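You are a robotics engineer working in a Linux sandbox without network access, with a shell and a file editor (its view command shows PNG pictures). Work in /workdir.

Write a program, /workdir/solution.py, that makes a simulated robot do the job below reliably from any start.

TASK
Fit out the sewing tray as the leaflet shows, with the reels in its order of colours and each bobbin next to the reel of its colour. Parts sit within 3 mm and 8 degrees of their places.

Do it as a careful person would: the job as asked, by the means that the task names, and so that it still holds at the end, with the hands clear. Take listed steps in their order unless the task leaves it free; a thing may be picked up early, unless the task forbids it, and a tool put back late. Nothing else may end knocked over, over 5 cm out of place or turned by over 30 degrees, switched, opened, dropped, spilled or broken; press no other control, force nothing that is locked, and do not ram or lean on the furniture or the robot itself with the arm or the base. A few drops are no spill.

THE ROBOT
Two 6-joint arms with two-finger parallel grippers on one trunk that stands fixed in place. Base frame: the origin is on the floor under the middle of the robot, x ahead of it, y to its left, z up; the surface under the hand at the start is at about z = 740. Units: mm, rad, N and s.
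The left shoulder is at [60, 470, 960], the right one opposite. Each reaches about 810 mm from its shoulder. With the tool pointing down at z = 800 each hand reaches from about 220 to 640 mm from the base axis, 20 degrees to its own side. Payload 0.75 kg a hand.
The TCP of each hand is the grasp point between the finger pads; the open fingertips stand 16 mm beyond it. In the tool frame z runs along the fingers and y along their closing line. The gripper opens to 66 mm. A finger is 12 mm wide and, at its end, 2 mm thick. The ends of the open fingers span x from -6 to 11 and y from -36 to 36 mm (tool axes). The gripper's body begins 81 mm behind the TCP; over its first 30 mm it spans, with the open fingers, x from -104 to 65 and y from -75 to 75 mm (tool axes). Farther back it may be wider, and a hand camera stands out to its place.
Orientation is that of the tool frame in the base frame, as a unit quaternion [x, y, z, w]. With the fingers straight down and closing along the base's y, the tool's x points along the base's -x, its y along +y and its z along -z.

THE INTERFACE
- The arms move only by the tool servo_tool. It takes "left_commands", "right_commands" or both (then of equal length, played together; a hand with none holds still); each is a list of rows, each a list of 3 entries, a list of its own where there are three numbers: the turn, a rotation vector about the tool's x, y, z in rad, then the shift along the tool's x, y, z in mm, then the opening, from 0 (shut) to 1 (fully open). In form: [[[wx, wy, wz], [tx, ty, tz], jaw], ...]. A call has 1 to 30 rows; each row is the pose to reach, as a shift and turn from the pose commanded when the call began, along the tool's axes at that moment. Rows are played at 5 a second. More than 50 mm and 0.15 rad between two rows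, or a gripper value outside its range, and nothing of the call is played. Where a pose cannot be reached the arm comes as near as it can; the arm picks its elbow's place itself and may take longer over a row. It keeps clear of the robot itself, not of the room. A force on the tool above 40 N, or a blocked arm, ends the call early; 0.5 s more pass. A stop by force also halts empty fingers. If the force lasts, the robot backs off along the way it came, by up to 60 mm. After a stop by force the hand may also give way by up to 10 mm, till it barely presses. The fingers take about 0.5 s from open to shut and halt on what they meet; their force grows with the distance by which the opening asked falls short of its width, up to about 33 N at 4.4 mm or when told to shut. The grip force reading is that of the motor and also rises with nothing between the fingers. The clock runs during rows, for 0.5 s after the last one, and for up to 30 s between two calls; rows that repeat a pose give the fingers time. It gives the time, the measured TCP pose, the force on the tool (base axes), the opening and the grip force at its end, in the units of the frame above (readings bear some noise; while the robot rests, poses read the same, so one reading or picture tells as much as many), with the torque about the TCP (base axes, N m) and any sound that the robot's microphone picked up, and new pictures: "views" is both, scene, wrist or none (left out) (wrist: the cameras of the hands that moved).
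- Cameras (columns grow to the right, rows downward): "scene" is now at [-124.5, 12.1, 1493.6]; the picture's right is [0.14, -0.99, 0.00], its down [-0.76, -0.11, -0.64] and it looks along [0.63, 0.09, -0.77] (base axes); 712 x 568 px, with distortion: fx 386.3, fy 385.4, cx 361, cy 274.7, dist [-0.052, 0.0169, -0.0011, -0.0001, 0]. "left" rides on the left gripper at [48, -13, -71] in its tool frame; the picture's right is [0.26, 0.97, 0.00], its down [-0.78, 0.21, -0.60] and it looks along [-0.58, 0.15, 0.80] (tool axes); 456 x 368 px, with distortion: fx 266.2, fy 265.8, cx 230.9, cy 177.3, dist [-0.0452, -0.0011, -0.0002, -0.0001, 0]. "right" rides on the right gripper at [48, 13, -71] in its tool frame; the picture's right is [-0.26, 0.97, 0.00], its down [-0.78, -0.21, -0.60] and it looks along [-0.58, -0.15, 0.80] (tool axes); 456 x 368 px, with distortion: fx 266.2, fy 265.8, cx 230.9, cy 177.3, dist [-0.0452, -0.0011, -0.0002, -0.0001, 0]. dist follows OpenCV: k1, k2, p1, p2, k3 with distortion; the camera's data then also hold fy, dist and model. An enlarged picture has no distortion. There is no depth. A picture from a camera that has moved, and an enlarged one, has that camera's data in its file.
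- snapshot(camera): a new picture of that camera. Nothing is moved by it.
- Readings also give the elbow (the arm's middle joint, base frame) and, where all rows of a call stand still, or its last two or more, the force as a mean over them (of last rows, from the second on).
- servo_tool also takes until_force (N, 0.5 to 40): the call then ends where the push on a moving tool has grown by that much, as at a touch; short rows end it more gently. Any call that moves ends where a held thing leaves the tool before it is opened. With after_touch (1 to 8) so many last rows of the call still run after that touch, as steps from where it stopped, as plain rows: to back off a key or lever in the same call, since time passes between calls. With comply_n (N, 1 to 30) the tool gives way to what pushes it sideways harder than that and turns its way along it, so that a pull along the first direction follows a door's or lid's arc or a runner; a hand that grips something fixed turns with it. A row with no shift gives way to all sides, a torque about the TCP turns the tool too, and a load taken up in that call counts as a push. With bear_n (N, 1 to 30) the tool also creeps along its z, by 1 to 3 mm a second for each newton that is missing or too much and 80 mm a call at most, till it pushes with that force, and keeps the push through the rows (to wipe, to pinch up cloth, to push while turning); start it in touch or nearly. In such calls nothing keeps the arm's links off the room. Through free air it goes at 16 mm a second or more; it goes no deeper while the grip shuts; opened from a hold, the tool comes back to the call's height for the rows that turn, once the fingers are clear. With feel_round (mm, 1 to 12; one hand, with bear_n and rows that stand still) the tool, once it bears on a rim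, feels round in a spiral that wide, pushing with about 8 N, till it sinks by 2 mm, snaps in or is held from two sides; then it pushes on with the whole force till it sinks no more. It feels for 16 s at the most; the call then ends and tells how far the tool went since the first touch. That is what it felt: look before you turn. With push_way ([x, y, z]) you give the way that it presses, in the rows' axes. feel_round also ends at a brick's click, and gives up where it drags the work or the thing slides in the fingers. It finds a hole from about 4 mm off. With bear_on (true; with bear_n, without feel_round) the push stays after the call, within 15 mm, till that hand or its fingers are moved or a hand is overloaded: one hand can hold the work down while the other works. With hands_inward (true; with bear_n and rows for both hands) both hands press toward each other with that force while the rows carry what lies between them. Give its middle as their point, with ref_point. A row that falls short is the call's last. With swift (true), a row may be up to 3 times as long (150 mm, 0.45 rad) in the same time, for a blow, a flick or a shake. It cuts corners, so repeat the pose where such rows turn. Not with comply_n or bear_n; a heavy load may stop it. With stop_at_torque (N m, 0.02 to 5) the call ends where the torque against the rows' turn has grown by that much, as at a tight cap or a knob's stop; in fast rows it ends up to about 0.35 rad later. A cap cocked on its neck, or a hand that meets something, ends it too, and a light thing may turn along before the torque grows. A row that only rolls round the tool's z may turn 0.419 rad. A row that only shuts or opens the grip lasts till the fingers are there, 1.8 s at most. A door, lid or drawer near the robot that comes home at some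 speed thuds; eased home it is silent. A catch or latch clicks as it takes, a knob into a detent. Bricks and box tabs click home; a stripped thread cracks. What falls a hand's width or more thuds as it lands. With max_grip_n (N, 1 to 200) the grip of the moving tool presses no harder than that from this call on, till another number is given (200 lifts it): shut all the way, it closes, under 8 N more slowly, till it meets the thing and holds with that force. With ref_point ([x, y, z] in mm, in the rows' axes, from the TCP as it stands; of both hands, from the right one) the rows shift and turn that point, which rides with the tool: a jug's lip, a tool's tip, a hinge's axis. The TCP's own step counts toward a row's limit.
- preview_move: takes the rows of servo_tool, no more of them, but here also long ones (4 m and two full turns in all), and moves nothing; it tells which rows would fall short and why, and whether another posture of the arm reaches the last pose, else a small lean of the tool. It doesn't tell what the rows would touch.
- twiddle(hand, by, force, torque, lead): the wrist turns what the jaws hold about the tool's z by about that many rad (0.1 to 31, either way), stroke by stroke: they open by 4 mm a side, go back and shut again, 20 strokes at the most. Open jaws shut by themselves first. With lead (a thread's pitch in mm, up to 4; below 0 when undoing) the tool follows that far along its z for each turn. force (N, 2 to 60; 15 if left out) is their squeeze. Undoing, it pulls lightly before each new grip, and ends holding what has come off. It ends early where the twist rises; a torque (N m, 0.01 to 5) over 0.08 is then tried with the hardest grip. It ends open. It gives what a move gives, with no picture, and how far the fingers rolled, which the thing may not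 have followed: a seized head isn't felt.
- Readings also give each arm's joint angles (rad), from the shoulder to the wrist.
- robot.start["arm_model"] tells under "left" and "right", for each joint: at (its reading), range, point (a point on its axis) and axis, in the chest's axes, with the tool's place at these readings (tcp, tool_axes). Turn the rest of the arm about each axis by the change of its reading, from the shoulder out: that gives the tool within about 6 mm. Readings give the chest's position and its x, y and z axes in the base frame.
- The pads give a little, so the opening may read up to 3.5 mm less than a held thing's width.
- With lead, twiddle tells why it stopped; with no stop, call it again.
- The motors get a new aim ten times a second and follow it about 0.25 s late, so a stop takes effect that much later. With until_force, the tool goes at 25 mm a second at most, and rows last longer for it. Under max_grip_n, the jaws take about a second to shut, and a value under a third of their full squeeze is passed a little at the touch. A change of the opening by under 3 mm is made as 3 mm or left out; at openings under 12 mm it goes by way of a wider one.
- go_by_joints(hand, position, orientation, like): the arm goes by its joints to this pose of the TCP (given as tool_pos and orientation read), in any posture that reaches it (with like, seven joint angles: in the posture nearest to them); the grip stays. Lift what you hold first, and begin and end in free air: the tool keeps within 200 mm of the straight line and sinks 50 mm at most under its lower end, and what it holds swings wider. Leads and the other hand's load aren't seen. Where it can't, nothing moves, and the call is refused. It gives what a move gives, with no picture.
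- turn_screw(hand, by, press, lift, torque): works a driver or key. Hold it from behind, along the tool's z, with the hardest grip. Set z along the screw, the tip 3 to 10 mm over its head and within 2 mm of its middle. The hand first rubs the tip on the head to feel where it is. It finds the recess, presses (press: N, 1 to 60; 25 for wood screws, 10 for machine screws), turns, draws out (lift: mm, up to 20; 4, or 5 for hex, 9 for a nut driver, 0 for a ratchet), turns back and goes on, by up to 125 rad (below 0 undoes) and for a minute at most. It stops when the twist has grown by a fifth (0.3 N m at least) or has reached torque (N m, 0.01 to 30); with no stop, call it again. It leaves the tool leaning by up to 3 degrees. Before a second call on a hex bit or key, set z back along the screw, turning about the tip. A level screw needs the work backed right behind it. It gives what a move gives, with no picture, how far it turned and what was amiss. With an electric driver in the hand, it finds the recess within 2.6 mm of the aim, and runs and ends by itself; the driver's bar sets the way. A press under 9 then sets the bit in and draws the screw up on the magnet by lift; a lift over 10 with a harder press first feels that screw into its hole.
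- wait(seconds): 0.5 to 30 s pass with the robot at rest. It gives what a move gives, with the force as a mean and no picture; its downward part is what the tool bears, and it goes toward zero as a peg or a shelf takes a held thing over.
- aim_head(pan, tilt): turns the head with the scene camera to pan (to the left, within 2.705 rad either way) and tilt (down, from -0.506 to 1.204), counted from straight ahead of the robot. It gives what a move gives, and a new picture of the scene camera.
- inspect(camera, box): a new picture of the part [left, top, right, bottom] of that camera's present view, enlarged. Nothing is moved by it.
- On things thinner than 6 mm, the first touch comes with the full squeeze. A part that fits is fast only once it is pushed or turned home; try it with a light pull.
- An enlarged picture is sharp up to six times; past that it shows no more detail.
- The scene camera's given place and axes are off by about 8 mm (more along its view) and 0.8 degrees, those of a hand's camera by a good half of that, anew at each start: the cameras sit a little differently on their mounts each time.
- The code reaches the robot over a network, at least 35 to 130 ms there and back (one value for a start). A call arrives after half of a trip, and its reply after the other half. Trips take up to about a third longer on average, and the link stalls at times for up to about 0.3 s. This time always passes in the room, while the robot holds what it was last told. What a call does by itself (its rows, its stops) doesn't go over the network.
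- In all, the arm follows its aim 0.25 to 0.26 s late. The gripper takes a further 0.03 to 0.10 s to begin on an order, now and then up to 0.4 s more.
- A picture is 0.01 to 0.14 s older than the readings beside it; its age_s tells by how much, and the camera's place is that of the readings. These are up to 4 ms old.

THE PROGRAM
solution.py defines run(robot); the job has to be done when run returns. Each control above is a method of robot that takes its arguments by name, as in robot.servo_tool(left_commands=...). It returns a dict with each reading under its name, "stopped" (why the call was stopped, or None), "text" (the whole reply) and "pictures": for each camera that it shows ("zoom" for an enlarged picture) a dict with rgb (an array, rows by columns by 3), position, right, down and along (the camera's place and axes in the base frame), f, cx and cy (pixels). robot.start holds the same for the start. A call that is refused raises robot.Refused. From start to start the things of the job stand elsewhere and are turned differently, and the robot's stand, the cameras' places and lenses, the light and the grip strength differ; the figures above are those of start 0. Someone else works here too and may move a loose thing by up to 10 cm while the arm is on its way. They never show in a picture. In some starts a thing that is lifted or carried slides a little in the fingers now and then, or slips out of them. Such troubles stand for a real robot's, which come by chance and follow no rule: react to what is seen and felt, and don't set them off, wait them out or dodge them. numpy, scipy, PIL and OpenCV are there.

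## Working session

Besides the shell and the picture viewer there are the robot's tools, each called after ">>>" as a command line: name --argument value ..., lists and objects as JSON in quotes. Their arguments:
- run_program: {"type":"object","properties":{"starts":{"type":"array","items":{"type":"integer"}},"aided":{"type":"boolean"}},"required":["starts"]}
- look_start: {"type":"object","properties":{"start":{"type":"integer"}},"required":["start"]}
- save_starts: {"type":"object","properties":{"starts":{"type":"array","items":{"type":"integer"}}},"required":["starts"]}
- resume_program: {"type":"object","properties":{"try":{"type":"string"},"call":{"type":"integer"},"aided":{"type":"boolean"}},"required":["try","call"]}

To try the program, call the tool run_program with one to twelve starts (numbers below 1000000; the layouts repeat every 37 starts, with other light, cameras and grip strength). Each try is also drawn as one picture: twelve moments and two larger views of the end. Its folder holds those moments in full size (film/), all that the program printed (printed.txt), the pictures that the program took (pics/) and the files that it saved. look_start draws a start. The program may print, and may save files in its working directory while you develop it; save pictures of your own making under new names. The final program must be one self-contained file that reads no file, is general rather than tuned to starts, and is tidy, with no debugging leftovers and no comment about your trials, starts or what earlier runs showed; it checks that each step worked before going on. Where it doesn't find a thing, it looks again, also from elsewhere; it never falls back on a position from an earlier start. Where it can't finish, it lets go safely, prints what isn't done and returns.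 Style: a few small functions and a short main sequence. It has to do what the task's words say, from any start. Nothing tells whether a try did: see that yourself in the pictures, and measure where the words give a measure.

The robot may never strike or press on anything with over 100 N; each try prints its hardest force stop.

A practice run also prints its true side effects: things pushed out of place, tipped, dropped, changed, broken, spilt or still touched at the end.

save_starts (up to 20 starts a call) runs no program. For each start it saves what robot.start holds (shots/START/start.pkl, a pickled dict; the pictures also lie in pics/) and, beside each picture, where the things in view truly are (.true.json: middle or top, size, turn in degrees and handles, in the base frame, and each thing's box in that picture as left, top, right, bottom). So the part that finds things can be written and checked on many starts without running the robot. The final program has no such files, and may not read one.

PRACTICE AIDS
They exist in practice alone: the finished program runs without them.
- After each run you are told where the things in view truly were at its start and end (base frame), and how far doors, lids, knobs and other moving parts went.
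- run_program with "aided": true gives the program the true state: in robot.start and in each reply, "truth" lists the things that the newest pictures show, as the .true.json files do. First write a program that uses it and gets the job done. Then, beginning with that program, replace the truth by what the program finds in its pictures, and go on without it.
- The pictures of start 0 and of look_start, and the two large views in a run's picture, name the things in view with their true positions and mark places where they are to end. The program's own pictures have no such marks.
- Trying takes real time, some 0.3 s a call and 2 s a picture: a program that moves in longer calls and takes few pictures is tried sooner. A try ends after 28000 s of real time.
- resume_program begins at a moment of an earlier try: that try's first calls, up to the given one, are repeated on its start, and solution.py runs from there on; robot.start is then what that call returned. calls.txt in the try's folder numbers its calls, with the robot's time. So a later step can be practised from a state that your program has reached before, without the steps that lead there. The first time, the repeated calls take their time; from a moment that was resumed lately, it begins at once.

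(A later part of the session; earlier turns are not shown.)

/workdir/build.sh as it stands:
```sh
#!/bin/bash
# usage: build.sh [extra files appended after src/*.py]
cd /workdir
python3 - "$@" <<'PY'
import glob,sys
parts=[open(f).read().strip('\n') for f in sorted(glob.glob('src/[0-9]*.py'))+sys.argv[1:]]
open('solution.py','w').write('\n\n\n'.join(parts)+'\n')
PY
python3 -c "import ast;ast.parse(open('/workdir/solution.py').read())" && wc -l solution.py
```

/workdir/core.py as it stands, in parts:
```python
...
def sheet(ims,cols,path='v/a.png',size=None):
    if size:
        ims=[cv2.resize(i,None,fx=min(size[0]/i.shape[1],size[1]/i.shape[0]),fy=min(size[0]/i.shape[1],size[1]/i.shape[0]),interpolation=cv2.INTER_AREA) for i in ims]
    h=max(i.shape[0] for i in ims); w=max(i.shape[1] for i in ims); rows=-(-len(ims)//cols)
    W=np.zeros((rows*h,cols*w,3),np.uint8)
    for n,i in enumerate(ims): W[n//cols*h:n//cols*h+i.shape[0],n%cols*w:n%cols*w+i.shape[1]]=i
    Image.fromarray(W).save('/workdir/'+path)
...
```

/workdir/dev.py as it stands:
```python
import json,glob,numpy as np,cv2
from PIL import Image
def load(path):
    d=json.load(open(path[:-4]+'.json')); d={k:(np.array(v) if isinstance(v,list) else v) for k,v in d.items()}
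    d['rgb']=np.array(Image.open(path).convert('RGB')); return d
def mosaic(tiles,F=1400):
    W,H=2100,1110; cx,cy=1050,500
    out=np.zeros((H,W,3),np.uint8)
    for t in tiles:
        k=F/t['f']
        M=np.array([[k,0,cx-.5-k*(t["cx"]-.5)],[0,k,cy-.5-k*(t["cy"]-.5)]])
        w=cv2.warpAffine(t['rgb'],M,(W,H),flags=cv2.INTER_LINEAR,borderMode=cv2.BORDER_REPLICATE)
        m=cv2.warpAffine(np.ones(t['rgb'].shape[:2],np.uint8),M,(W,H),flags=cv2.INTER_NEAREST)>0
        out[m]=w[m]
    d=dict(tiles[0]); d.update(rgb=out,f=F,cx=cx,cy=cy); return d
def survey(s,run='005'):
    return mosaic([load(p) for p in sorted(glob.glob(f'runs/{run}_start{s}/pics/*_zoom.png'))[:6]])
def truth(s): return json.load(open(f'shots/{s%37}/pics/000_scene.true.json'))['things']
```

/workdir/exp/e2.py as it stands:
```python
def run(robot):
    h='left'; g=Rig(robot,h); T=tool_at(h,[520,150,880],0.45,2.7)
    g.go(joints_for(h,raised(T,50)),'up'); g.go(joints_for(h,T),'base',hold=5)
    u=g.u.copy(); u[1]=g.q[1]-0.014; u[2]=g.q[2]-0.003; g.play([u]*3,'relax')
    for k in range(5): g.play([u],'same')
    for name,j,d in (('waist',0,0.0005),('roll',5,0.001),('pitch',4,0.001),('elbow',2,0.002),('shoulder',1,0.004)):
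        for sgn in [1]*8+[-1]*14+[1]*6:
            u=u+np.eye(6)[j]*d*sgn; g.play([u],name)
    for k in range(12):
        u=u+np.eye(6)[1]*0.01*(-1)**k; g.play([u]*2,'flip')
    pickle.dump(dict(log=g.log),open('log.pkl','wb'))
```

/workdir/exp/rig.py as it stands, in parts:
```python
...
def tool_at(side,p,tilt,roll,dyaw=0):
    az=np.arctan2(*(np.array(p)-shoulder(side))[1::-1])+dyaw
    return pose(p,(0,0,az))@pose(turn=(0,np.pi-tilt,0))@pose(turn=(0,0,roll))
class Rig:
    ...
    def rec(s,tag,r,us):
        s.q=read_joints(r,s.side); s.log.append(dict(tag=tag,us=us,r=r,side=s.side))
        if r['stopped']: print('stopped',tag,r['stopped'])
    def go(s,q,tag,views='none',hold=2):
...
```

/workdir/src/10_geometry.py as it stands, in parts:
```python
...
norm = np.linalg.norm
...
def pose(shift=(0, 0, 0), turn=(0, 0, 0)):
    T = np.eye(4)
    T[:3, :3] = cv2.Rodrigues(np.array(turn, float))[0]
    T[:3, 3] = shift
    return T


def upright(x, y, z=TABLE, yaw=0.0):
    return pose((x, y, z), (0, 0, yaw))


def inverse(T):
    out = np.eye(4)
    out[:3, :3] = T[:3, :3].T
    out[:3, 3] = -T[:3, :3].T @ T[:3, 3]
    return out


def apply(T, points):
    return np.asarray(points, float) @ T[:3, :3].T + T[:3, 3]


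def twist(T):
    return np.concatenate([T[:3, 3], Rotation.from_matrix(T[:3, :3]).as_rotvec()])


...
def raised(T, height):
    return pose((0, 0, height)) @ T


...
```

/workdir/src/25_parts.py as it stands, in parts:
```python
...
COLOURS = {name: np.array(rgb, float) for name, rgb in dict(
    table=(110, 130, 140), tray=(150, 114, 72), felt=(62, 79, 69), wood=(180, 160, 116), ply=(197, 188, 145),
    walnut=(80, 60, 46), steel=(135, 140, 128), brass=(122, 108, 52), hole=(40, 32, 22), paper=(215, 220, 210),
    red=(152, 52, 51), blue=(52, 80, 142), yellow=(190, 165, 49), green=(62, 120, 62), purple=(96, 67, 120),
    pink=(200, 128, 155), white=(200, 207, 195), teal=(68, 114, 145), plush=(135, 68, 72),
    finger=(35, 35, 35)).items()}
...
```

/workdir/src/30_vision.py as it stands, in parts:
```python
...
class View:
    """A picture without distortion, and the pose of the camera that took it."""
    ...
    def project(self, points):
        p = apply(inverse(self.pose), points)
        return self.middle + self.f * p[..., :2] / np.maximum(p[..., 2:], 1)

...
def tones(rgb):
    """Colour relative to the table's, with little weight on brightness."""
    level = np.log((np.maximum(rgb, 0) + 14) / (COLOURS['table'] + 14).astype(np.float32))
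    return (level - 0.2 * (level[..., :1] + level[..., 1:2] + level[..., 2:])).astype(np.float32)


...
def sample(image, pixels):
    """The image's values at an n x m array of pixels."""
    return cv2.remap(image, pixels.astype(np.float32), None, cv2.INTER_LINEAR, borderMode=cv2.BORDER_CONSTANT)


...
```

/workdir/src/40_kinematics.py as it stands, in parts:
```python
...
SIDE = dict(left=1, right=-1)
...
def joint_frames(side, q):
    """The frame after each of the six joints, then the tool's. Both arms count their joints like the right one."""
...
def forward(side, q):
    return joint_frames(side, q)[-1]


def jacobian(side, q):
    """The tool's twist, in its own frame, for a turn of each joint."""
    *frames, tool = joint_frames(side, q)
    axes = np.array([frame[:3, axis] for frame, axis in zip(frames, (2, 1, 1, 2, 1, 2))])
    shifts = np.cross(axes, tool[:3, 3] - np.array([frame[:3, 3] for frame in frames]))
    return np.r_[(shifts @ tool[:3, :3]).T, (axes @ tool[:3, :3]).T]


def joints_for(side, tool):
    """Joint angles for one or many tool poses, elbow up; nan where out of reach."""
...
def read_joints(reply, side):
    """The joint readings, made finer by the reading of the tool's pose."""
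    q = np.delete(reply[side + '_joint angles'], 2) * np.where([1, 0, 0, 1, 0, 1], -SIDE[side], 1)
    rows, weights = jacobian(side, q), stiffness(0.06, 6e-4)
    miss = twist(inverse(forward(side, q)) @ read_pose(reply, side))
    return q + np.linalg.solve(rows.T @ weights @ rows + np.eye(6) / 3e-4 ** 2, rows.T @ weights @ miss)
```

```bash
cd /workdir && cat > t17.py <<'EOF'
from core import *
import sys
L=pickle.load(open(sorted(glob.glob('runs/*_start0/log.pkl'))[-1],'rb'))['log']; h='left'
i0=[e['tag'] for e in L].index('relax'); L=L[i0:]
Q=np.array([read_joints(e['r'],h) for e in L]); U=np.array([e['us'][-1] for e in L]); tags=np.array([e['tag'] for e in L])
print('q-u at first',(Q[0]-U[0])*1e3)
for t in ('same','waist','roll','pitch','elbow','shoulder','flip'):
    m=tags==t; print(t)
    for j in range(6):
        if np.ptp(U[m,j])>0: print('  u',j,' '.join(f'{x:.0f}' if t!='waist' else f'{x:.1f}' for x in (U[m,j]-U[0,j])*1e3))
        if np.ptp(Q[m,j])>0.0008: print('  q',j,' '.join(f'{x:.1f}' for x in (Q[m,j]-Q[0,j])*1e3))
EOF
python3 t17.py
```

```text
q-u at first [ 0.83 13.88  2.94 12.12  3.17 -8.91]
same
  q 1 0.3 -0.4 -0.4 -0.5 -0.2
  q 2 -1.2 -0.9 -0.8 -1.2 -2.4
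waist
  u 0 0.5 1.0 1.5 2.0 2.5 3.0 3.5 4.0 3.5 3.0 2.5 2.0 1.5 1.0 0.5 0.0 -0.5 -1.0 -1.5 -2.0 -2.5 -3.0 -2.5 -2.0 -1.5 -1.0 -0.5 0.0
  q 0 -0.2 -0.1 -0.2 -0.3 -0.3 -0.2 -0.2 0.5 0.8 0.9 1.0 0.9 0.9 1.0 1.0 0.7 -1.1 -1.7 -1.8 -1.9 -2.3 -2.4 -2.3 -2.3 -2.3 -2.4 -2.3 -2.3
  q 1 -0.4 -0.6 -0.6 -0.7 -0.8 -1.0 -1.0 -1.0 -1.0 -1.5 -1.5 -1.6 -1.8 -1.4 -1.5 -1.6 -2.0 -2.5 -2.1 -2.2 -2.3 -2.4 -2.3 -2.3 -2.4 -2.5 -2.6 -2.6
  q 2 -2.3 -3.0 -3.3 -3.4 -3.4 -3.4 -3.4 -3.4 -3.6 -3.1 -3.3 -3.4 -3.4 -4.5 -4.5 -4.5 -3.6 -3.1 -4.1 -4.2 -4.4 -4.5 -4.8 -4.8 -4.9 -5.0 -5.2 -5.2
  q 3 0.0 0.0 0.0 -0.0 -0.0 -0.3 -0.3 -0.4 -1.9 -1.9 -1.8 -1.9 -1.9 -2.1 -2.1 -1.9 -0.5 -0.1 -0.2 -0.2 1.3 1.3 1.6 1.6 1.8 1.8 1.8 1.8
  q 4 0.3 0.1 -0.0 -0.0 -0.0 0.0 0.0 0.0 0.0 0.3 0.3 0.3 0.3 0.9 0.9 0.9 0.2 0.1 0.7 0.7 0.7 0.6 0.5 0.5 0.3 0.2 0.2 0.2
  q 5 0.0 0.0 0.0 -0.0 -0.0 1.7 1.7 3.8 4.1 4.1 4.1 4.1 4.1 3.8 3.8 4.1 -0.2 -1.1 -1.1 -1.1 -1.4 -1.5 -3.1 -3.1 -3.1 -3.1 -3.1 -3.1
roll
  q 0 -2.2 -2.1 -2.1 -1.9 -1.2 -0.6 -0.9 -0.9 -0.8 -1.0 -0.9 -1.2 -1.1 -1.1 -0.9 -1.0 -0.9 -0.7 -0.6 -0.6 -0.5 -0.4 -0.5 -0.4 -0.4 -0.4 -0.3 -0.3
  q 1 -2.6 -2.8 -2.8 -2.7 -2.8 -2.8 -3.0 -3.0 -3.2 -2.8 -2.8 -2.9 -2.9 -3.0 -3.2 -3.1 -3.0 -3.0 -3.1 -3.1 -3.2 -2.9 -3.3 -3.4 -3.4 -3.4 -3.5 -3.5
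  q 2 -5.3 -5.3 -5.3 -5.4 -5.5 -6.2 -6.0 -6.3 -6.4 -8.0 -8.2 -8.0 -8.1 -8.1 -8.2 -8.1 -8.0 -8.0 -7.9 -7.9 -7.5 -7.6 -6.6 -6.2 -6.2 -6.2 -6.1 -6.1
  q 3 1.8 1.5 1.5 1.6 -5.1 -7.2 -7.3 -7.3 -7.3 -7.3 -7.3 -7.3 -7.2 -7.2 -7.1 -9.5 -9.5 -10.4 -10.4 -10.4 -10.4 -10.3 -10.3 -10.1 -10.1 -10.1 -10.1 -10.1
  q 4 0.1 0.2 0.2 0.2 3.0 3.1 3.3 3.2 3.2 5.2 5.1 5.2 4.9 4.9 5.0 3.4 3.4 3.3 3.3 3.3 2.7 2.5 2.0 0.1 0.1 0.1 0.2 0.2
  u 5 1 2 3 4 5 6 7 8 7 6 5 4 3 2 1 0 -1 -2 -3 -4 -5 -6 -5 -4 -3 -2 -1 0
  q 5 -3.1 -1.4 -1.4 -1.4 13.7 14.0 14.0 14.0 14.0 14.0 14.0 14.0 14.0 14.0 14.1 12.7 12.7 10.8 10.8 10.8 10.8 8.8 8.8 8.9 8.9 8.9 8.9 8.9
pitch
  q 2 -6.4 -6.1 -5.9 -5.3 -5.1 -5.1 -5.0 -5.3 -5.6 -6.2 -6.6 -6.9 -7.9 -8.2 -8.8 -8.7 -8.7 -8.8 -9.7 -9.9 -10.1 -10.3 -10.9 -9.8 -9.8 -9.8 -9.7 -9.6
  q 3 -10.1 -10.1 -10.4 -10.3 -10.4 -10.4 -10.5 -3.0 -3.5 -5.0 -5.0 -5.0 -5.1 -5.1 -3.5 -5.0 -5.0 -5.1 -5.1 -4.9 -4.9 -5.1 -5.1 -5.1 -4.8 -4.8 -4.8 -4.8
  u 4 1 2 3 4 5 6 7 8 7 6 5 4 3 2 1 0 -1 -2 -3 -4 -5 -6 -5 -4 -3 -2 -1 0
  q 4 0.1 0.2 0.3 -0.0 0.0 0.0 0.4 7.1 7.1 7.3 8.9 8.9 9.4 9.3 1.7 1.8 1.8 1.8 2.4 3.3 3.3 3.1 3.8 3.4 3.5 3.5 3.5 3.6
  q 5 8.9 8.9 10.6 10.6 10.6 10.6 10.5 6.9 6.8 7.1 7.1 7.1 7.1 7.1 6.8 7.1 7.1 7.1 7.1 7.1 7.1 7.1 7.1 7.1 7.1 7.1 7.1 7.1
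elbow
  q 0 -0.2 -0.3 0.2 -0.2 -0.2 -0.1 -0.0 -0.1 -0.1 -0.4 -0.5 -0.4 -0.4 -0.3 -0.3 -0.2 -0.1 -0.1 -0.0 -0.6 -0.4 -0.4 -0.4 -0.3 -0.3 -0.4 -0.4 -0.3
  q 1 -3.1 -3.0 -3.3 -3.1 -3.1 -3.8 -3.7 -3.7 -4.3 -4.3 -4.2 -3.7 -3.9 -4.2 -4.3 -4.5 -4.3 -4.5 -3.9 -4.0 -4.1 -4.3 -4.3 -4.1 -4.4 -4.5 -4.5 -4.4
  u 2 2 4 6 8 10 12 14 16 14 12 10 8 6 4 2 0 -2 -4 -6 -8 -10 -12 -10 -8 -6 -4 -2 0
  q 2 -6.6 -6.0 0.6 3.8 3.8 9.1 9.3 9.5 10.8 11.0 10.8 9.1 8.6 4.1 3.8 3.6 -1.4 -1.7 -3.5 -9.6 -12.3 -12.3 -12.5 -13.6 -12.6 -12.3 -8.2 -2.3
  q 4 2.8 0.4 -3.8 -4.0 -3.9 -4.7 -4.3 -4.3 -4.8 -3.7 -1.9 3.3 3.1 3.4 3.0 3.0 3.1 3.0 3.0 3.6 3.2 2.3 2.0 -0.2 -1.9 -1.8 -3.5 -7.4
  q 5 7.1 7.0 7.1 7.0 8.7 9.1 9.0 9.0 9.0 8.6 8.6 9.0 9.0 8.6 8.6 8.7 8.7 8.7 9.0 9.1 8.7 8.7 8.7 9.1 9.1 9.0 8.7 8.7
shoulder
  q 0 -0.4 -0.6 -0.7 -0.4 -0.4 -0.6 -0.7 -0.5 -0.5 -0.5 -0.5 -0.4 -0.3 -0.4 -0.4 -0.5 -0.5 -0.6 -0.8 -0.8 -0.6 -0.5 -0.4 -0.3 -0.4 -0.6 -3.5 -2.9
  u 1 4 8 12 16 20 24 28 32 28 24 20 16 12 8 4 0 -4 -8 -12 -16 -20 -24 -20 -16 -12 -8 -4 0
  q 1 -4.2 -4.6 -4.6 -2.3 -1.1 1.3 10.3 12.8 13.0 13.0 13.5 13.6 13.4 13.4 13.1 12.8 12.4 12.2 11.2 4.4 4.2 -1.8 -2.6 -2.4 -2.5 -3.3 -3.5 -3.4
  q 2 -1.9 -1.3 -1.4 -1.5 -2.8 -1.8 -1.8 -2.9 -3.0 -3.0 -4.5 -4.7 -4.7 -4.8 -4.8 -5.5 -5.2 -5.2 -4.7 -4.9 -5.6 -5.6 -4.9 -3.2 -3.0 1.6 1.7 1.8
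  q 3 -5.3 -5.3 -5.3 -5.4 -5.4 -5.4 -5.6 -5.7 -5.7 -5.5 -5.6 -5.1 -5.4 -5.1 -5.0 -5.4 -5.4 -5.2 -5.4 -5.3 -7.3 -9.3 -9.3 -9.3 -9.3 -9.3 6.9 -9.1
  q 4 -7.2 0.2 0.1 -0.3 0.3 -4.3 4.9 5.4 5.2 3.3 7.6 2.4 2.0 2.0 3.4 0.0 0.3 0.5 3.5 -1.9 4.8 2.2 0.3 -6.9 -5.0 -8.5 -6.8 -7.0
  q 5 9.0 9.0 9.0 9.0 9.0 8.9 10.6 10.6 10.6 10.6 10.6 9.0 10.6 9.0 9.0 8.9 8.9 9.0 8.9 9.0 10.8 12.8 12.8 12.8 12.8 12.8 -10.0 9.1
flip
  q 0 -3.0 -2.8 -2.6 -2.7 -2.8 -2.6 -2.6 -2.1 -2.1 -1.9 -0.4 -0.2
  u 1 10 0 10 0 10 0 10 0 10 0 10 0
  q 1 -3.7 -3.8 -3.0 -3.5 -3.5 -3.2 -3.2 -2.7 -2.8 -3.1 -3.5 -3.6
  q 2 1.8 2.1 0.6 0.6 0.5 -0.2 0.8 -1.0 -1.0 -0.7 1.0 1.3
  q 3 1.8 1.8 -2.5 -5.7 -5.4 1.4 -7.7 -5.4 -5.3 0.0 -9.1 -2.3
  q 4 -6.7 -3.3 -4.8 -0.1 -1.8 -2.2 -3.9 2.1 0.1 0.4 -3.7 -3.3
  q 5 0.1 0.0 3.8 5.4 5.8 5.7 10.5 3.8 5.9 4.1 13.1 5.9
```

```bash
cd /workdir
cat > exp/e3.py <<'EOF'
def run(robot):
    h='left'; g=Rig(robot,h); T=tool_at(h,[520,150,880],0.45,2.7)
    def gj(u,tag):
        P=forward(h,u); like=np.insert(u*np.where([1,0,0,1,0,1],-SIDE[h],1),2,0)
        r=robot.go_by_joints(hand=h,position=list(P[:3,3]),orientation=list(Rotation.from_matrix(P[:3,:3]).as_quat()),like=list(like))
        g.aim=P; g.u=u; g.rec(tag,r,np.array([u]))
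    g.go(joints_for(h,raised(T,50)),'up'); gj(joints_for(h,T),'base'); print(g.log[-1]['r']['text'][:300])
    u=g.u.copy(); u[1]=g.q[1]-0.014; u[2]=g.q[2]-0.003; gj(u,'relax')
    for k in range(5): gj(u,'same')
    for name,j,d in (('waist',0,0.0005),('roll',5,0.001),('pitch',4,0.001),('elbow',2,0.002),('shoulder',1,0.004)):
        for sgn in [1]*8+[-1]*14+[1]*6:
            u=u+np.eye(6)[j]*d*sgn; gj(u,name)
    for k in range(12):
        u=u+np.eye(6)[1]*0.01*(-1)**k; gj(u,'flip')
    pickle.dump(dict(log=g.log),open('log.pkl','wb'))
EOF
./build.sh exp/rig.py exp/e3.py
```

```text
750 solution.py
```

>>> run_program --starts '[0]'

```text
start 0: the program ran to its end; ended at 137 s after 161 calls; force stops 0; side effects: none; picture: runs/010_start0/film.png
truly, at the start (base frame, mm): sewing tray middle [480.0, 100.0, 761.0], turned -91.0 degrees; long divider middle [364.0, 67.0, 757.0], turned -84.0 degrees; short divider middle [284.0, 59.0, 757.0], turned -84.0 degrees; short divider middle [324.0, 63.0, 757.0], turned -84.0 degrees; bobbin rail middle [346.0, 525.0, 761.0], turned -167.0 degrees; cotton reel middle [410.0, 390.0, 761.0], turned 17.0 degrees; wound bobbin middle [308.0, 262.0, 746.0], turned 93.0 degrees; cotton reel middle [620.0, 275.0, 761.0], turned -129.0 degrees; wound bobbin middle [587.0, 490.0, 746.0], turned -151.0 degrees; cotton reel middle [538.0, 439.0, 761.0], turned 149.0 degrees; wound bobbin middle [555.0, 307.0, 746.0], turned -76.0 degrees; cotton reel middle [616.0, 222.0, 761.0], turned -99.0 degrees; wound bobbin middle [376.0, 294.0, 746.0], turned 25.0 degrees; cotton reel middle [520.0, 359.0, 761.0], turned 148.0 degrees; wound bobbin middle [269.0, 333.0, 746.0], turned 115.0 degrees; pincushion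 middle [300.0, -249.0, 765.0], turned 45.0 degrees
truly, at the end (base frame, mm): sewing tray middle [480.0, 100.0, 761.0], turned -91.0 degrees; long divider middle [364.0, 67.0, 757.0], turned -84.0 degrees; short divider middle [284.0, 59.0, 757.0], turned -84.0 degrees; short divider middle [324.0, 63.0, 757.0], turned -84.0 degrees; bobbin rail middle [346.0, 525.0, 761.0], turned -167.0 degrees; cotton reel middle [410.0, 390.0, 761.0], turned 17.0 degrees; wound bobbin middle [308.0, 262.0, 746.0], turned 93.0 degrees; cotton reel middle [620.0, 275.0, 761.0], turned -129.0 degrees; wound bobbin middle [587.0, 490.0, 746.0], turned -151.0 degrees; cotton reel middle [538.0, 439.0, 761.0], turned 149.0 degrees; wound bobbin middle [555.0, 307.0, 746.0], turned -76.0 degrees; cotton reel middle [616.0, 222.0, 761.0], turned -99.0 degrees; wound bobbin middle [376.0, 294.0, 746.0], turned 25.0 degrees; cotton reel middle [520.0, 359.0, 761.0], turned 148.0 degrees; wound bobbin middle [269.0, 333.0, 746.0], turned 115.0 degrees; pincushion middle [300.0, -249.0, 765.0], turned 45.0 degrees
clock: 8.8
left_tool_pos: [519.4, 150.0, 877.5]
left_orientation: [0.972, -0.082, 0.191, 0.111]
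left_wrist_force: [0.9, -1.0, 1.4]
left_ft_torque: [0.09, 0.06, 0.01]
left_width: 66.0
left_finger_force: 0.0
left_joint angles: [0.607, 0.532, 0.0, 1.489, 0.0, 0.675, -2.702]
left_elbow: [226.9, 354.0, 1
```

```bash
cd /workdir && python3 t17.py; tail -3 runs/010_start0/calls.txt
```

```text
q-u at first [-0.33 15.06  4.27  2.74  2.83  2.01]
same
  q 2 0.1 0.8 0.8 0.9 0.9
  q 4 -0.1 -1.5 -1.5 -1.5 -1.5
waist
  u 0 0.5 1.0 1.5 2.0 2.5 3.0 3.5 4.0 3.5 3.0 2.5 2.0 1.5 1.0 0.5 0.0 -0.5 -1.0 -1.5 -2.0 -2.5 -3.0 -2.5 -2.0 -1.5 -1.0 -0.5 0.0
  q 0 0.5 0.6 0.9 1.0 1.4 3.2 3.5 3.5 3.1 3.2 3.2 3.3 3.2 3.2 3.0 2.2 2.0 2.0 2.0 1.9 1.8 0.6 0.5 0.4 0.3 0.3 0.4 0.4
  q 2 0.9 1.0 1.6 1.7 1.6 1.7 1.8 1.8 1.9 2.6 2.6 2.9 3.0 3.1 3.1 2.6 2.5 2.5 2.5 2.4 2.3 2.1 2.3 2.2 2.3 2.3 2.4 2.4
  q 3 -4.9 -4.9 -4.8 -4.7 -5.1 -6.1 -4.4 -4.4 -2.9 -2.8 -2.8 -2.8 -2.8 -2.8 -2.9 -6.1 -6.1 -6.1 -6.1 -6.1 -6.2 -6.2 -6.2 -6.3 -6.3 -6.3 -6.3 -6.3
  q 4 -1.4 -1.3 -1.8 -1.8 -1.8 -1.8 -1.6 -1.7 -1.6 -3.0 -3.1 -3.0 -2.9 -3.0 -3.0 -3.2 -3.3 -3.2 -3.2 -3.3 -3.3 -3.2 -3.2 -3.3 -3.2 -3.2 -3.2 -3.2
  q 5 1.9 1.9 2.0 2.0 4.5 6.5 -2.0 -2.0 -2.3 -2.3 -2.3 -4.3 -4.3 -4.3 -4.3 2.7 2.7 2.7 2.7 2.7 2.7 2.8 2.8 2.8 2.8 2.8 2.8 2.8
roll
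  q 0 0.4 0.6 0.6 0.7 0.8 0.8 0.8 0.8 0.9 0.9 0.9 0.9 0.9 0.9 1.1 1.2 1.3 1.3 1.4 1.4 1.3 1.3 1.2 1.2 1.1 1.1 1.0 1.0
  q 2 2.0 2.1 2.1 2.0 2.1 2.1 2.1 2.1 2.2 2.2 2.2 2.2 2.2 2.2 2.4 2.4 2.3 2.3 2.3 2.3 2.2 2.2 2.1 1.9 1.8 1.8 1.3 1.3
  q 3 -6.3 -6.2 -6.2 -6.2 -6.2 -6.2 -6.2 -6.2 -6.1 -6.1 -6.1 -6.1 -6.1 -6.1 -6.1 -6.4 -6.3 -6.3 -6.4 -2.9 -2.9 -2.9 -2.9 -2.9 -3.0 -3.0 -3.0 -3.0
  u 5 1 2 3 4 5 6 7 8 7 6 5 4 3 2 1 0 -1 -2 -3 -4 -5 -6 -5 -4 -3 -2 -1 0
  q 5 2.8 2.8 2.8 2.8 2.8 2.8 2.8 2.8 2.9 2.9 2.9 2.9 2.9 2.9 2.9 4.6 4.6 4.6 4.2 -7.1 -7.1 -7.1 -7.1 -7.1 -7.1 -7.1 -7.1 -7.1
pitch
  q 2 1.3 1.9 1.6 2.5 2.6 2.7 2.9 3.9 4.2 4.2 4.4 4.2 4.2 4.0 3.9 3.8 2.9 2.7 2.7 2.1 2.0 2.0 1.4 1.2 1.3 1.5 2.0 2.2
  q 3 -3.0 -3.0 -1.1 -2.7 -2.7 -2.7 -2.7 -2.9 -2.9 -2.9 -2.9 -2.9 -2.9 -2.8 -2.9 -2.9 -2.7 -2.7 -2.7 -2.7 -2.7 -2.8 -2.8 -2.8 -2.8 -2.8 -2.8 -2.8
  u 4 1 2 3 4 5 6 7 8 7 6 5 4 3 2 1 0 -1 -2 -3 -4 -5 -6 -5 -4 -3 -2 -1 0
  q 4 -3.4 -3.6 0.2 -1.1 -1.1 -1.1 -1.0 -1.4 -1.3 -1.3 -1.2 -1.3 -1.3 -1.3 -1.4 -1.5 -1.0 -1.1 -1.1 0.4 -8.6 -6.6 -6.3 -6.4 -6.4 -6.3 -6.6 -6.5
  q 5 -7.1 -7.1 -2.2 -1.9 -1.9 -1.9 -1.9 -2.0 -2.0 -2.0 -2.0 -2.0 -2.0 -1.9 -2.0 -2.0 -1.9 -1.9 -1.9 -1.9 -1.9 -1.9 -1.9 -1.9 -1.9 -1.9 -1.9 -1.9
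elbow
  q 0 1.0 0.7 0.6 0.5 0.5 0.4 0.7 0.6 0.6 0.6 0.7 0.6 0.7 0.6 0.6 0.9 1.2 1.1 0.8 1.1 0.9 0.9 1.4 1.3 1.3 1.0 0.7 1.4
  q 1 3.0 2.6 2.7 2.9 2.9 2.8 2.8 2.9 2.9 2.9 2.9 2.9 3.0 3.4 3.4 3.7 3.1 3.2 3.1 3.1 3.2 3.0 2.9 3.2 3.3 3.5 3.9 3.6
  u 2 2 4 6 8 10 12 14 16 14 12 10 8 6 4 2 0 -2 -4 -6 -8 -10 -12 -10 -8 -6 -4 -2 0
  q 2 2.4 6.4 6.2 6.5 11.9 13.6 13.3 13.5 14.2 14.5 14.7 14.4 12.0 10.8 10.5 9.1 3.3 1.9 1.8 1.1 -4.5 -5.8 -6.3 -7.4 -7.0 -6.0 -1.1 -0.1
  q 3 -2.8 -3.1 -2.8 -2.9 -2.9 -3.0 -2.9 -3.0 -2.9 -2.9 -2.9 -2.8 -2.7 -2.8 -2.8 -4.7 -4.7 -4.8 -3.3 -4.8 -4.7 -4.7 -4.6 -4.7 -4.7 -4.7 -4.9 2.1
  q 4 -6.5 -10.1 -1.2 -4.2 -8.2 -10.3 -1.6 -4.4 -4.4 -4.3 -4.2 -1.4 1.0 -4.1 -4.2 -3.8 -0.2 2.2 -3.5 -3.3 0.9 2.7 2.5 2.6 1.0 -3.3 -6.2 -3.9
  q 5 -1.9 -2.0 -2.0 -2.0 -2.0 -2.0 -2.0 -2.3 -2.0 -2.0 -2.0 -2.0 -2.0 -2.0 -2.0 -0.1 -0.0 -0.0 -0.3 -0.0 -0.0 -0.0 0.0 0.0 0.0 -0.0 -0.0 -4.1
shoulder
  q 0 0.4 0.3 0.6 0.8 0.4 0.8 0.7 0.3 0.6 0.6 0.6 0.7 0.7 0.6 0.8 0.8 0.9 0.9 1.3 0.7 1.0 1.0 1.0 0.8 0.8 0.6 0.7 0.7
  u 1 4 8 12 16 20 24 28 32 28 24 20 16 12 8 4 0 -4 -8 -12 -16 -20 -24 -20 -16 -12 -8 -4 0
  q 1 3.2 3.4 3.5 4.2 11.6 13.7 17.7 23.2 23.4 23.4 23.4 23.5 23.5 23.4 23.2 22.0 21.7 21.4 21.0 15.2 9.3 7.7 7.3 6.3 6.2 6.0 5.8 5.6
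  q 2 0.0 0.2 0.3 2.0 2.2 2.2 2.2 1.5 1.7 1.3 1.3 0.8 1.0 1.0 0.9 1.0 1.2 1.1 1.4 0.6 0.9 1.0 0.7 1.5 1.6 1.5 2.4 2.6
  q 3 -2.8 -2.8 -4.8 -4.8 -4.9 -5.0 2.2 -2.9 -2.9 -2.9 -2.9 -3.0 -2.7 -3.0 -3.4 -4.8 -4.8 -4.7 -4.6 -0.1 -2.7 -2.9 -2.9 -2.9 -3.0 -2.9 -2.9 -2.9
  q 4 -3.8 -3.8 -3.6 -8.4 -3.4 -3.7 -6.3 -4.8 -1.5 -1.7 -1.7 3.3 -3.2 -3.3 -1.3 -4.7 -4.5 -1.5 -1.2 0.1 -1.5 0.6 0.6 -1.5 -3.4 -1.4 -6.3 -3.1
  q 5 -2.0 -2.0 -0.1 -0.0 -0.1 -0.1 -3.9 -1.7 -2.0 -2.0 -2.0 -2.1 -2.0 -0.0 -0.4 -0.1 -0.1 -0.1 -0.0 -2.3 -1.9 -2.0 -2.0 -2.0 -2.3 -2.0 -2.3 -2.0
flip
  u 1 10 0 10 0 10 0 10 0 10 0 10 0
  q 2 3.1 2.8 3.0 2.1 2.4 2.1 2.0 2.1 2.3 1.8 4.3 3.2
  q 3 -3.1 -3.0 -2.9 -3.0 -3.0 -3.0 -3.0 -3.1 4.6 -2.9 -1.2 -1.3
  q 4 -7.9 -1.2 -8.0 2.0 -1.5 0.2 -4.6 -3.5 -3.5 -1.8 -8.6 -4.0
  q 5 -2.3 -2.0 -2.0 -2.3 -2.0 -2.3 -2.3 -2.3 -4.8 -4.0 -4.2 -4.3
159 135.3 s go_by_joints
160 136.1 s go_by_joints
161 136.9 s go_by_joints
```

```bash
cd /workdir && cat > t18.py <<'EOF'
from core import *
for f,h in (('008_start0','left'),('008_start0','right'),('008_start3','right'),('009_start0','left')):
    L=pickle.load(open(f'runs/{f}/log.pkl','rb'))['log']
    E=[e for e in L if e['side']==h and e['tag'] in('step','waist','elbow','shoulder','flip','pitch','roll')]
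    Q=np.array([read_joints(e['r'],h) for e in E]); U=np.array([e['us'][-1] for e in E]); tau=[]
    for e,q in zip(E,Q):
        r=e['r']; R=forward(h,q)[:3,:3]; F=np.array(r.get(h+'_mean force',r[h+'_wrist_force'])); J=jacobian(h,q)
        tau.append(J[:3].T@(R.T@F)/1000+J[3:].T@(R.T@np.array(r[h+'_ft_torque'])))
    tau=np.array(tau); print(f,h)
    for j in range(6):
        k,c=np.polyfit((Q-U)[:,j],tau[:,j],1); print(f'  j{j} k={k:7.1f} zero at {-c/k*1e3:6.1f} resid {(tau[:,j]-k*(Q-U)[:,j]-c).std():.3f} range {tau[:,j].min():.2f} {tau[:,j].max():.2f} mean {tau[:,j].mean():.2f}')
EOF
python3 t18.py
```

```text
008_start0 left
  j0 k=   31.1 zero at   -0.2 resid 0.169 range -0.27 0.50 mean 0.02
  j1 k=   28.8 zero at   13.5 resid 0.427 range -0.76 1.38 mean 0.24
  j2 k=  137.0 zero at    4.7 resid 0.509 range -1.48 1.39 mean 0.10
  j3 k=    1.8 zero at   -1.0 resid 0.036 range -0.07 0.09 mean 0.00
  j4 k=   38.1 zero at    0.5 resid 0.414 range -0.92 0.79 mean 0.01
  j5 k=    0.4 zero at   10.6 resid 0.028 range -0.07 0.05 mean -0.00
008_start0 right
  j0 k=   37.6 zero at   -0.6 resid 0.185 range -0.30 0.74 mean 0.02
  j1 k=    8.8 zero at   12.4 resid 0.648 range -1.25 1.35 mean 0.10
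  j2 k=  118.9 zero at    5.1 resid 0.924 range -1.57 2.30 mean 0.09
  j3 k=   -2.0 zero at    2.9 resid 0.058 range -0.09 0.19 mean 0.00
  j4 k=    0.7 zero at  -60.5 resid 0.789 range -1.04 1.44 mean 0.05
  j5 k=    1.9 zero at   -1.7 resid 0.025 range -0.05 0.06 mean 0.00
008_start3 right
  j0 k=   34.3 zero at   -1.4 resid 0.272 range -0.63 0.75 mean 0.02
  j1 k=   29.7 zero at   20.2 resid 0.491 range -1.11 1.42 mean 0.10
  j2 k=   55.2 zero at    4.8 resid 0.798 range -1.57 1.53 mean 0.01
  j3 k=    2.5 zero at    0.5 resid 0.059 range -0.13 0.16 mean 0.00
  j4 k=    6.1 zero at    4.7 resid 0.492 range -0.99 0.87 mean -0.02
  j5 k=    0.2 zero at   26.7 resid 0.024 range -0.06 0.05 mean -0.00
009_start0 left
  j0 k=  -28.3 zero at   -0.0 resid 0.281 range -0.84 0.73 mean -0.00
  j1 k=   24.2 zero at    5.1 resid 0.467 range -0.97 1.76 mean 0.15
  j2 k=   50.5 zero at   -4.1 resid 0.767 range -1.67 1.95 mean 0.13
  j3 k=   -0.8 zero at   17.7 resid 0.072 range -0.21 0.17 mean 0.01
  j4 k=   54.5 zero at    3.1 resid 0.336 range -0.93 0.97 mean 0.04
  j5 k=    1.5 zero at   -5.4 resid 0.022 range -0.05 0.07 mean 0.00
```

```bash
cd /workdir && cat > t19.py <<'EOF'
from core import *
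M,out=pickle.load(open('v/e1.pkl','rb'))
def adjoint(T):
    A=np.zeros((6,6)); A[:3,:3]=A[3:,3:]=T[:3,:3]; A[:3,3:]=np.cross(T[:3,3],T[:3,:3].T).T; return A
def loads(h,q):
    fr=joint_frames(h,q); tool=fr[-1]
    masses=[(1,0.8,apply(fr[1],[20,0,200])),(2,0.35,apply(fr[2],[0,0,120])),(3,0.4,apply(fr[3],[0,0,-40])),(4,0.12,apply(fr[4],[0,0,45])),(5,0.6,apply(tool,[-8,0,-95]))]
    return np.array([sum(m*np.cross(p-fr[j][:3,3],[0,0,-9.81e-3])@fr[j][:3,ax] for k,m,p in masses if k>=j) for j,ax in enumerate((2,1,1,2,1,2))])
for key,R in out.items():
    h=key[1]; R=[x for x in R if x['tag']!='step' and x['sup']>0.66]
    A=[];b=[];W=[]
    for x in R:
        q=x['q']; T=forward(h,q); J=jacobian(h,q); C=adjoint(inverse(M[h])); tq=loads(h,q)
        G=adjoint(inverse(T)@upright(500,0))
        A.append(C@np.c_[J,J*tq,G,np.eye(6)]); b.append(twist(inverse(T@M[h])@x['cam']))
        W.append(np.linalg.inv(np.linalg.inv(x['info'])+C@J@np.diag(np.array([1,1,1,3,3,3])**2*1e-6)@J.T@C.T))
    sig=np.r_[[.02]*6,[0,.01,.01,.05,.03,.05],[1,1,1,.001,.001,.005],[4,4,4,.006,.006,.006]]+1e-9
    H=np.diag(1/sig**2)+sum(a.T@w@a for a,w in zip(A,W)); th=np.linalg.solve(H,sum(a.T@w@y for a,w,y in zip(A,W,b))); sd=np.sqrt(np.diag(np.linalg.inv(H)))
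    print(key,len(R),'loads',tq); print(' offs',th[:6]*1e3,'sd',sd[:6]*1e3); print(' sag ',th[6:12]*1e3,'sd',sd[6:12]*1e3); print(' base',th[12:18]*[1,1,1,1e3,1e3,1e3],'mount',th[18:]*[1,1,1,1e3,1e3,1e3])
    res=np.array([y-a@th for a,y in zip(A,b)]); print(' resid cam std',res.std(0)*[1,1,1,1e3,1e3,1e3],'raw rms',np.sqrt((np.array(b)**2).mean(0))*[1,1,1,1e3,1e3,1e3])
    if key==(0,'right'):
        for x,r,w in zip(R,res,W):
            J=adjoint(inverse(M[h]))@jacobian(h,x['q']); print('   ',x['q'],np.linalg.solve(J,r)*1e3, round(r@w@r))
EOF
python3 t19.py
```

```text
(0, 'left') 15 loads [ 0.    6.34  3.23 -0.04  0.14  0.  ]
 offs [ 22.5   10.51  -6.61 -43.4   33.46 -21.08] sd [ 1.78  5.2  10.28  1.7   2.41  6.22]
 sag  [ 0.   -0.1  -1.07 -2.75  3.44  6.32] sd [ 0.    0.42  3.47 17.35 11.06 48.07]
 base [ 0.62 -0.46  0.77  0.6   0.43 -0.81] mount [ 6.63  0.5   0.36 -4.43 -5.18 -1.9 ]
 resid cam std [1.07 1.48 2.11 5.97 5.44 5.  ] raw rms [ 7.38  6.94  3.   33.43 62.41 49.94]
(0, 'right') 14 loads [0.   8.72 3.7  0.02 0.26 0.01]
 offs [-14.37  -3.4   -1.81  49.29  -8.08  36.29] sd [ 1.83  5.96 11.81  2.    3.65  6.66]
 sag  [ 0.   -0.23  1.89  4.01 -6.71 11.53] sd [ 0.    0.65  3.86 12.88 12.83 44.16]
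 base [-0.59 -1.45 -0.05  0.76  0.61  8.19] mount [7.02 0.63 0.35 6.14 2.13 3.27]
 resid cam std [0.86 1.19 2.26 5.46 4.91 3.38] raw rms [ 6.    4.96  7.79 25.65 68.27 52.49]
    [ 1.24  0.34  1.8  -0.1   0.58  1.74] [ 2.68 -2.63 -6.    4.74 10.93 -4.61] 3
    [0.98 0.54 1.38 0.   1.21 0.17] [ 2.3   0.32 -7.4  -0.27 11.44  5.7 ] 2
    [ 1.08  0.99  0.61 -0.26  1.11  2.08] [ -1.87 -18.36  36.36  -0.57 -21.47   2.6 ] 6
    [ 0.79  0.36  1.84 -0.12  0.38 -1.95] [-0.71  0.48 -1.1   5.33  2.31 -6.71] 1
    [ 0.76  0.49  1.65  0.43  0.52 -2.34] [-1.12  1.91 -3.99 -0.93  6.06  0.39] 1
    [ 1.18  0.9   0.84 -0.29  0.94 -2.9 ] [ -6.12  -0.21 -17.69  25.24  17.38 -18.17] 8
    [1.   0.71 1.06 0.12 1.02 2.49] [ -7.18 -12.15  21.75  16.82 -15.87 -14.64] 3
    [ 1.03  0.81  0.99 -0.02  0.96  2.86] [ 0.87  1.75 -0.29 -1.86 -1.43  3.59] 1
    [1.1  0.7  1.19 0.09 0.69 2.65] [ -2.92   3.78 -23.85  10.71  30.3   -1.43] 6
    [ 0.99  0.5   1.56  0.01  1.08 -0.33] [  1.09 -13.35  -0.61   6.93  25.64   5.99] 12
    [ 0.91  0.69  1.04 -0.06  0.98 -2.65] [ 0.08  1.11 -0.93 -0.84 -1.14 -0.32] 1
    [1.18 0.78 1.01 0.06 1.17 1.27] [ 0.7   3.01 -8.58 -0.44  5.8   4.42] 1
    [0.85 0.65 1.2  0.23 0.98 2.19] [-0.76 -2.06  4.48  1.64 -3.86 -3.77] 0
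    [0.95 0.83 1.   0.01 0.85 2.7 ] [-2.33 -2.57  5.86  6.29 -4.83 -4.71] 2
(3, 'left') 14 loads [ 0.    8.72  3.57  0.07  0.07 -0.  ]
 offs [-10.67   9.52   1.37  42.64  24.31  67.29] sd [ 1.66  7.59 13.92  1.72  3.69  6.39]
 sag  [ 0.    0.38 -3.98  3.59  1.08 11.65] sd [ 0.    0.76  4.2  13.22 13.15 45.24]
 base [ 2.57 -1.98  1.11  0.86  1.25 -9.1 ] mount [ 4.86 -0.13 -4.67  4.85 -6.97  6.06]
 resid cam std [0.97 2.27 1.46 8.26 4.43 3.24] raw rms [ 7.31  3.78  4.27 28.52 71.51 92.88]
(3, 'right') 15 loads [0.   8.16 3.58 0.02 0.26 0.01]
 offs [  9.33  12.7    7.   -43.46  26.49   5.98] sd [ 1.83  6.92 12.03  2.01  3.09  6.62]
 sag  [  0.    -0.08  -4.6    1.54  -8.89 -16.45] sd [ 0.    0.71  3.85 10.28 12.66 45.27]
 base [ 2.41  2.53  1.49 -0.79  1.95  1.11] mount [ 0.55 -8.05  3.8  -7.79  3.68  0.54]
 resid cam std [ 2.6   2.48  2.61  8.02 10.92  6.04] raw rms [ 9.87  3.83  6.6  26.96 38.17 22.85]
```

```bash
cd /workdir
cat > t20.py <<'EOF'
from core import *
from scipy.optimize import least_squares
_,cams=pickle.load(open('v/trayfit.pkl','rb')); cams=[c[0] for c in cams[27:]]
R=pickle.load(open('v/found.pkl','rb')); ims=[]
for s in range(12):
    v=View(survey(s),cams[s]); g=R[s][1]; im=cv2.GaussianBlur(v.rgb/g,(0,0),1).astype(np.float32); t=tones(im)
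    d=norm(t-tones(COLOURS['paper']),axis=2); m=((im.min(2)>0.86*np.percentile(im.min(2)[:450],97))&(d<0.3)).astype(np.uint8); m[560:]=0
    m=cv2.morphologyEx(m,cv2.MORPH_CLOSE,np.ones((5,5))); cs,_=cv2.findContours(m,cv2.RETR_EXTERNAL,cv2.CHAIN_APPROX_NONE); c=max(cs,key=cv2.contourArea)
    q=cv2.approxPolyDP(cv2.convexHull(c),25,True)[:,0].astype(float)
    if len(q)!=4: print(s,'no'); continue
    q=q[np.argsort(q[:,1])]; top=q[:2][np.argsort(q[:2,0])]; bot=q[2:][np.argsort(q[2:,0])]; px=np.r_[bot,top]
    def f(p):
        T=upright(p[0],p[1],741,p[2])@pose(turn=(0,p[3],0)); return (v.project(apply(T,[(0,p[4]/2,0),(0,-p[4]/2,0),(0,p[4]/2,p[5]),(0,-p[4]/2,p[5])]))-px).ravel()
    r=least_squares(f,[720,100,0,0.3,330,240]); print(s,r.x,np.abs(r.fun).max().round(1),truth(s)[0]['centre'][:2],truth(s)[0]['yaw'])
    if s in(0,4):
        p=r.x; T=upright(p[0],p[1],741,p[2])@pose(turn=(0,p[3],0)); G=np.stack(np.meshgrid(np.arange(210,-210,-.5),np.arange(300,-10,-.5)),-1)
        ims.append(sample(im,v.project(apply(T,np.concatenate([0*G[...,:1],G],-1)))).clip(0,255).astype(np.uint8))
sheet(ims,2)
EOF
python3 t20.py
```

```text
0 [694.76 108.87   0.04   0.51 419.94 300.25] 0.3 [480.0, 100.0] -91.0
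1 [706.19 -50.01  -0.08   0.51 420.08 299.  ] 2.1 [485.0, -60.0] -94.0
2 [ 707.19 -113.78   -0.      0.5   419.22  300.1 ] 0.5 [556.0, -110.0] -86.0
3 [ 745.21 -124.38   -0.02    0.49  420.42  295.09] 3.5 [600.0, -62.0] -86.0
4 [690.99 -34.74  -0.04   0.51 420.21 300.79] 0.3 [549.0, 20.0] -94.0
5 [ 692.32 -110.73   -0.04    0.52  421.4   301.39] 1.1 [544.0, -21.0] -69.0
6 [748.67   0.77   0.02   0.51 420.75 286.84] 3.7 [589.0, -51.0] -95.0
7 [694.95  44.37   0.05   0.5  421.24 298.26] 2.3 [556.0, 46.0] -85.0
8 [ 702.57 -123.08    0.1     0.51  421.68  301.31] 1.0 [543.0, -109.0] -83.0
9 [691.88 -21.16  -0.05   0.5  422.2  297.43] 3.0 [534.0, -119.0] -72.0
10 [707.39 -94.75  -0.03   0.52 421.27 300.42] 0.2 [527.0, -26.0] -93.0
11 [704.52  32.74   0.06   0.51 422.81 296.89] 3.5 [530.0, -68.0] 108.0
```

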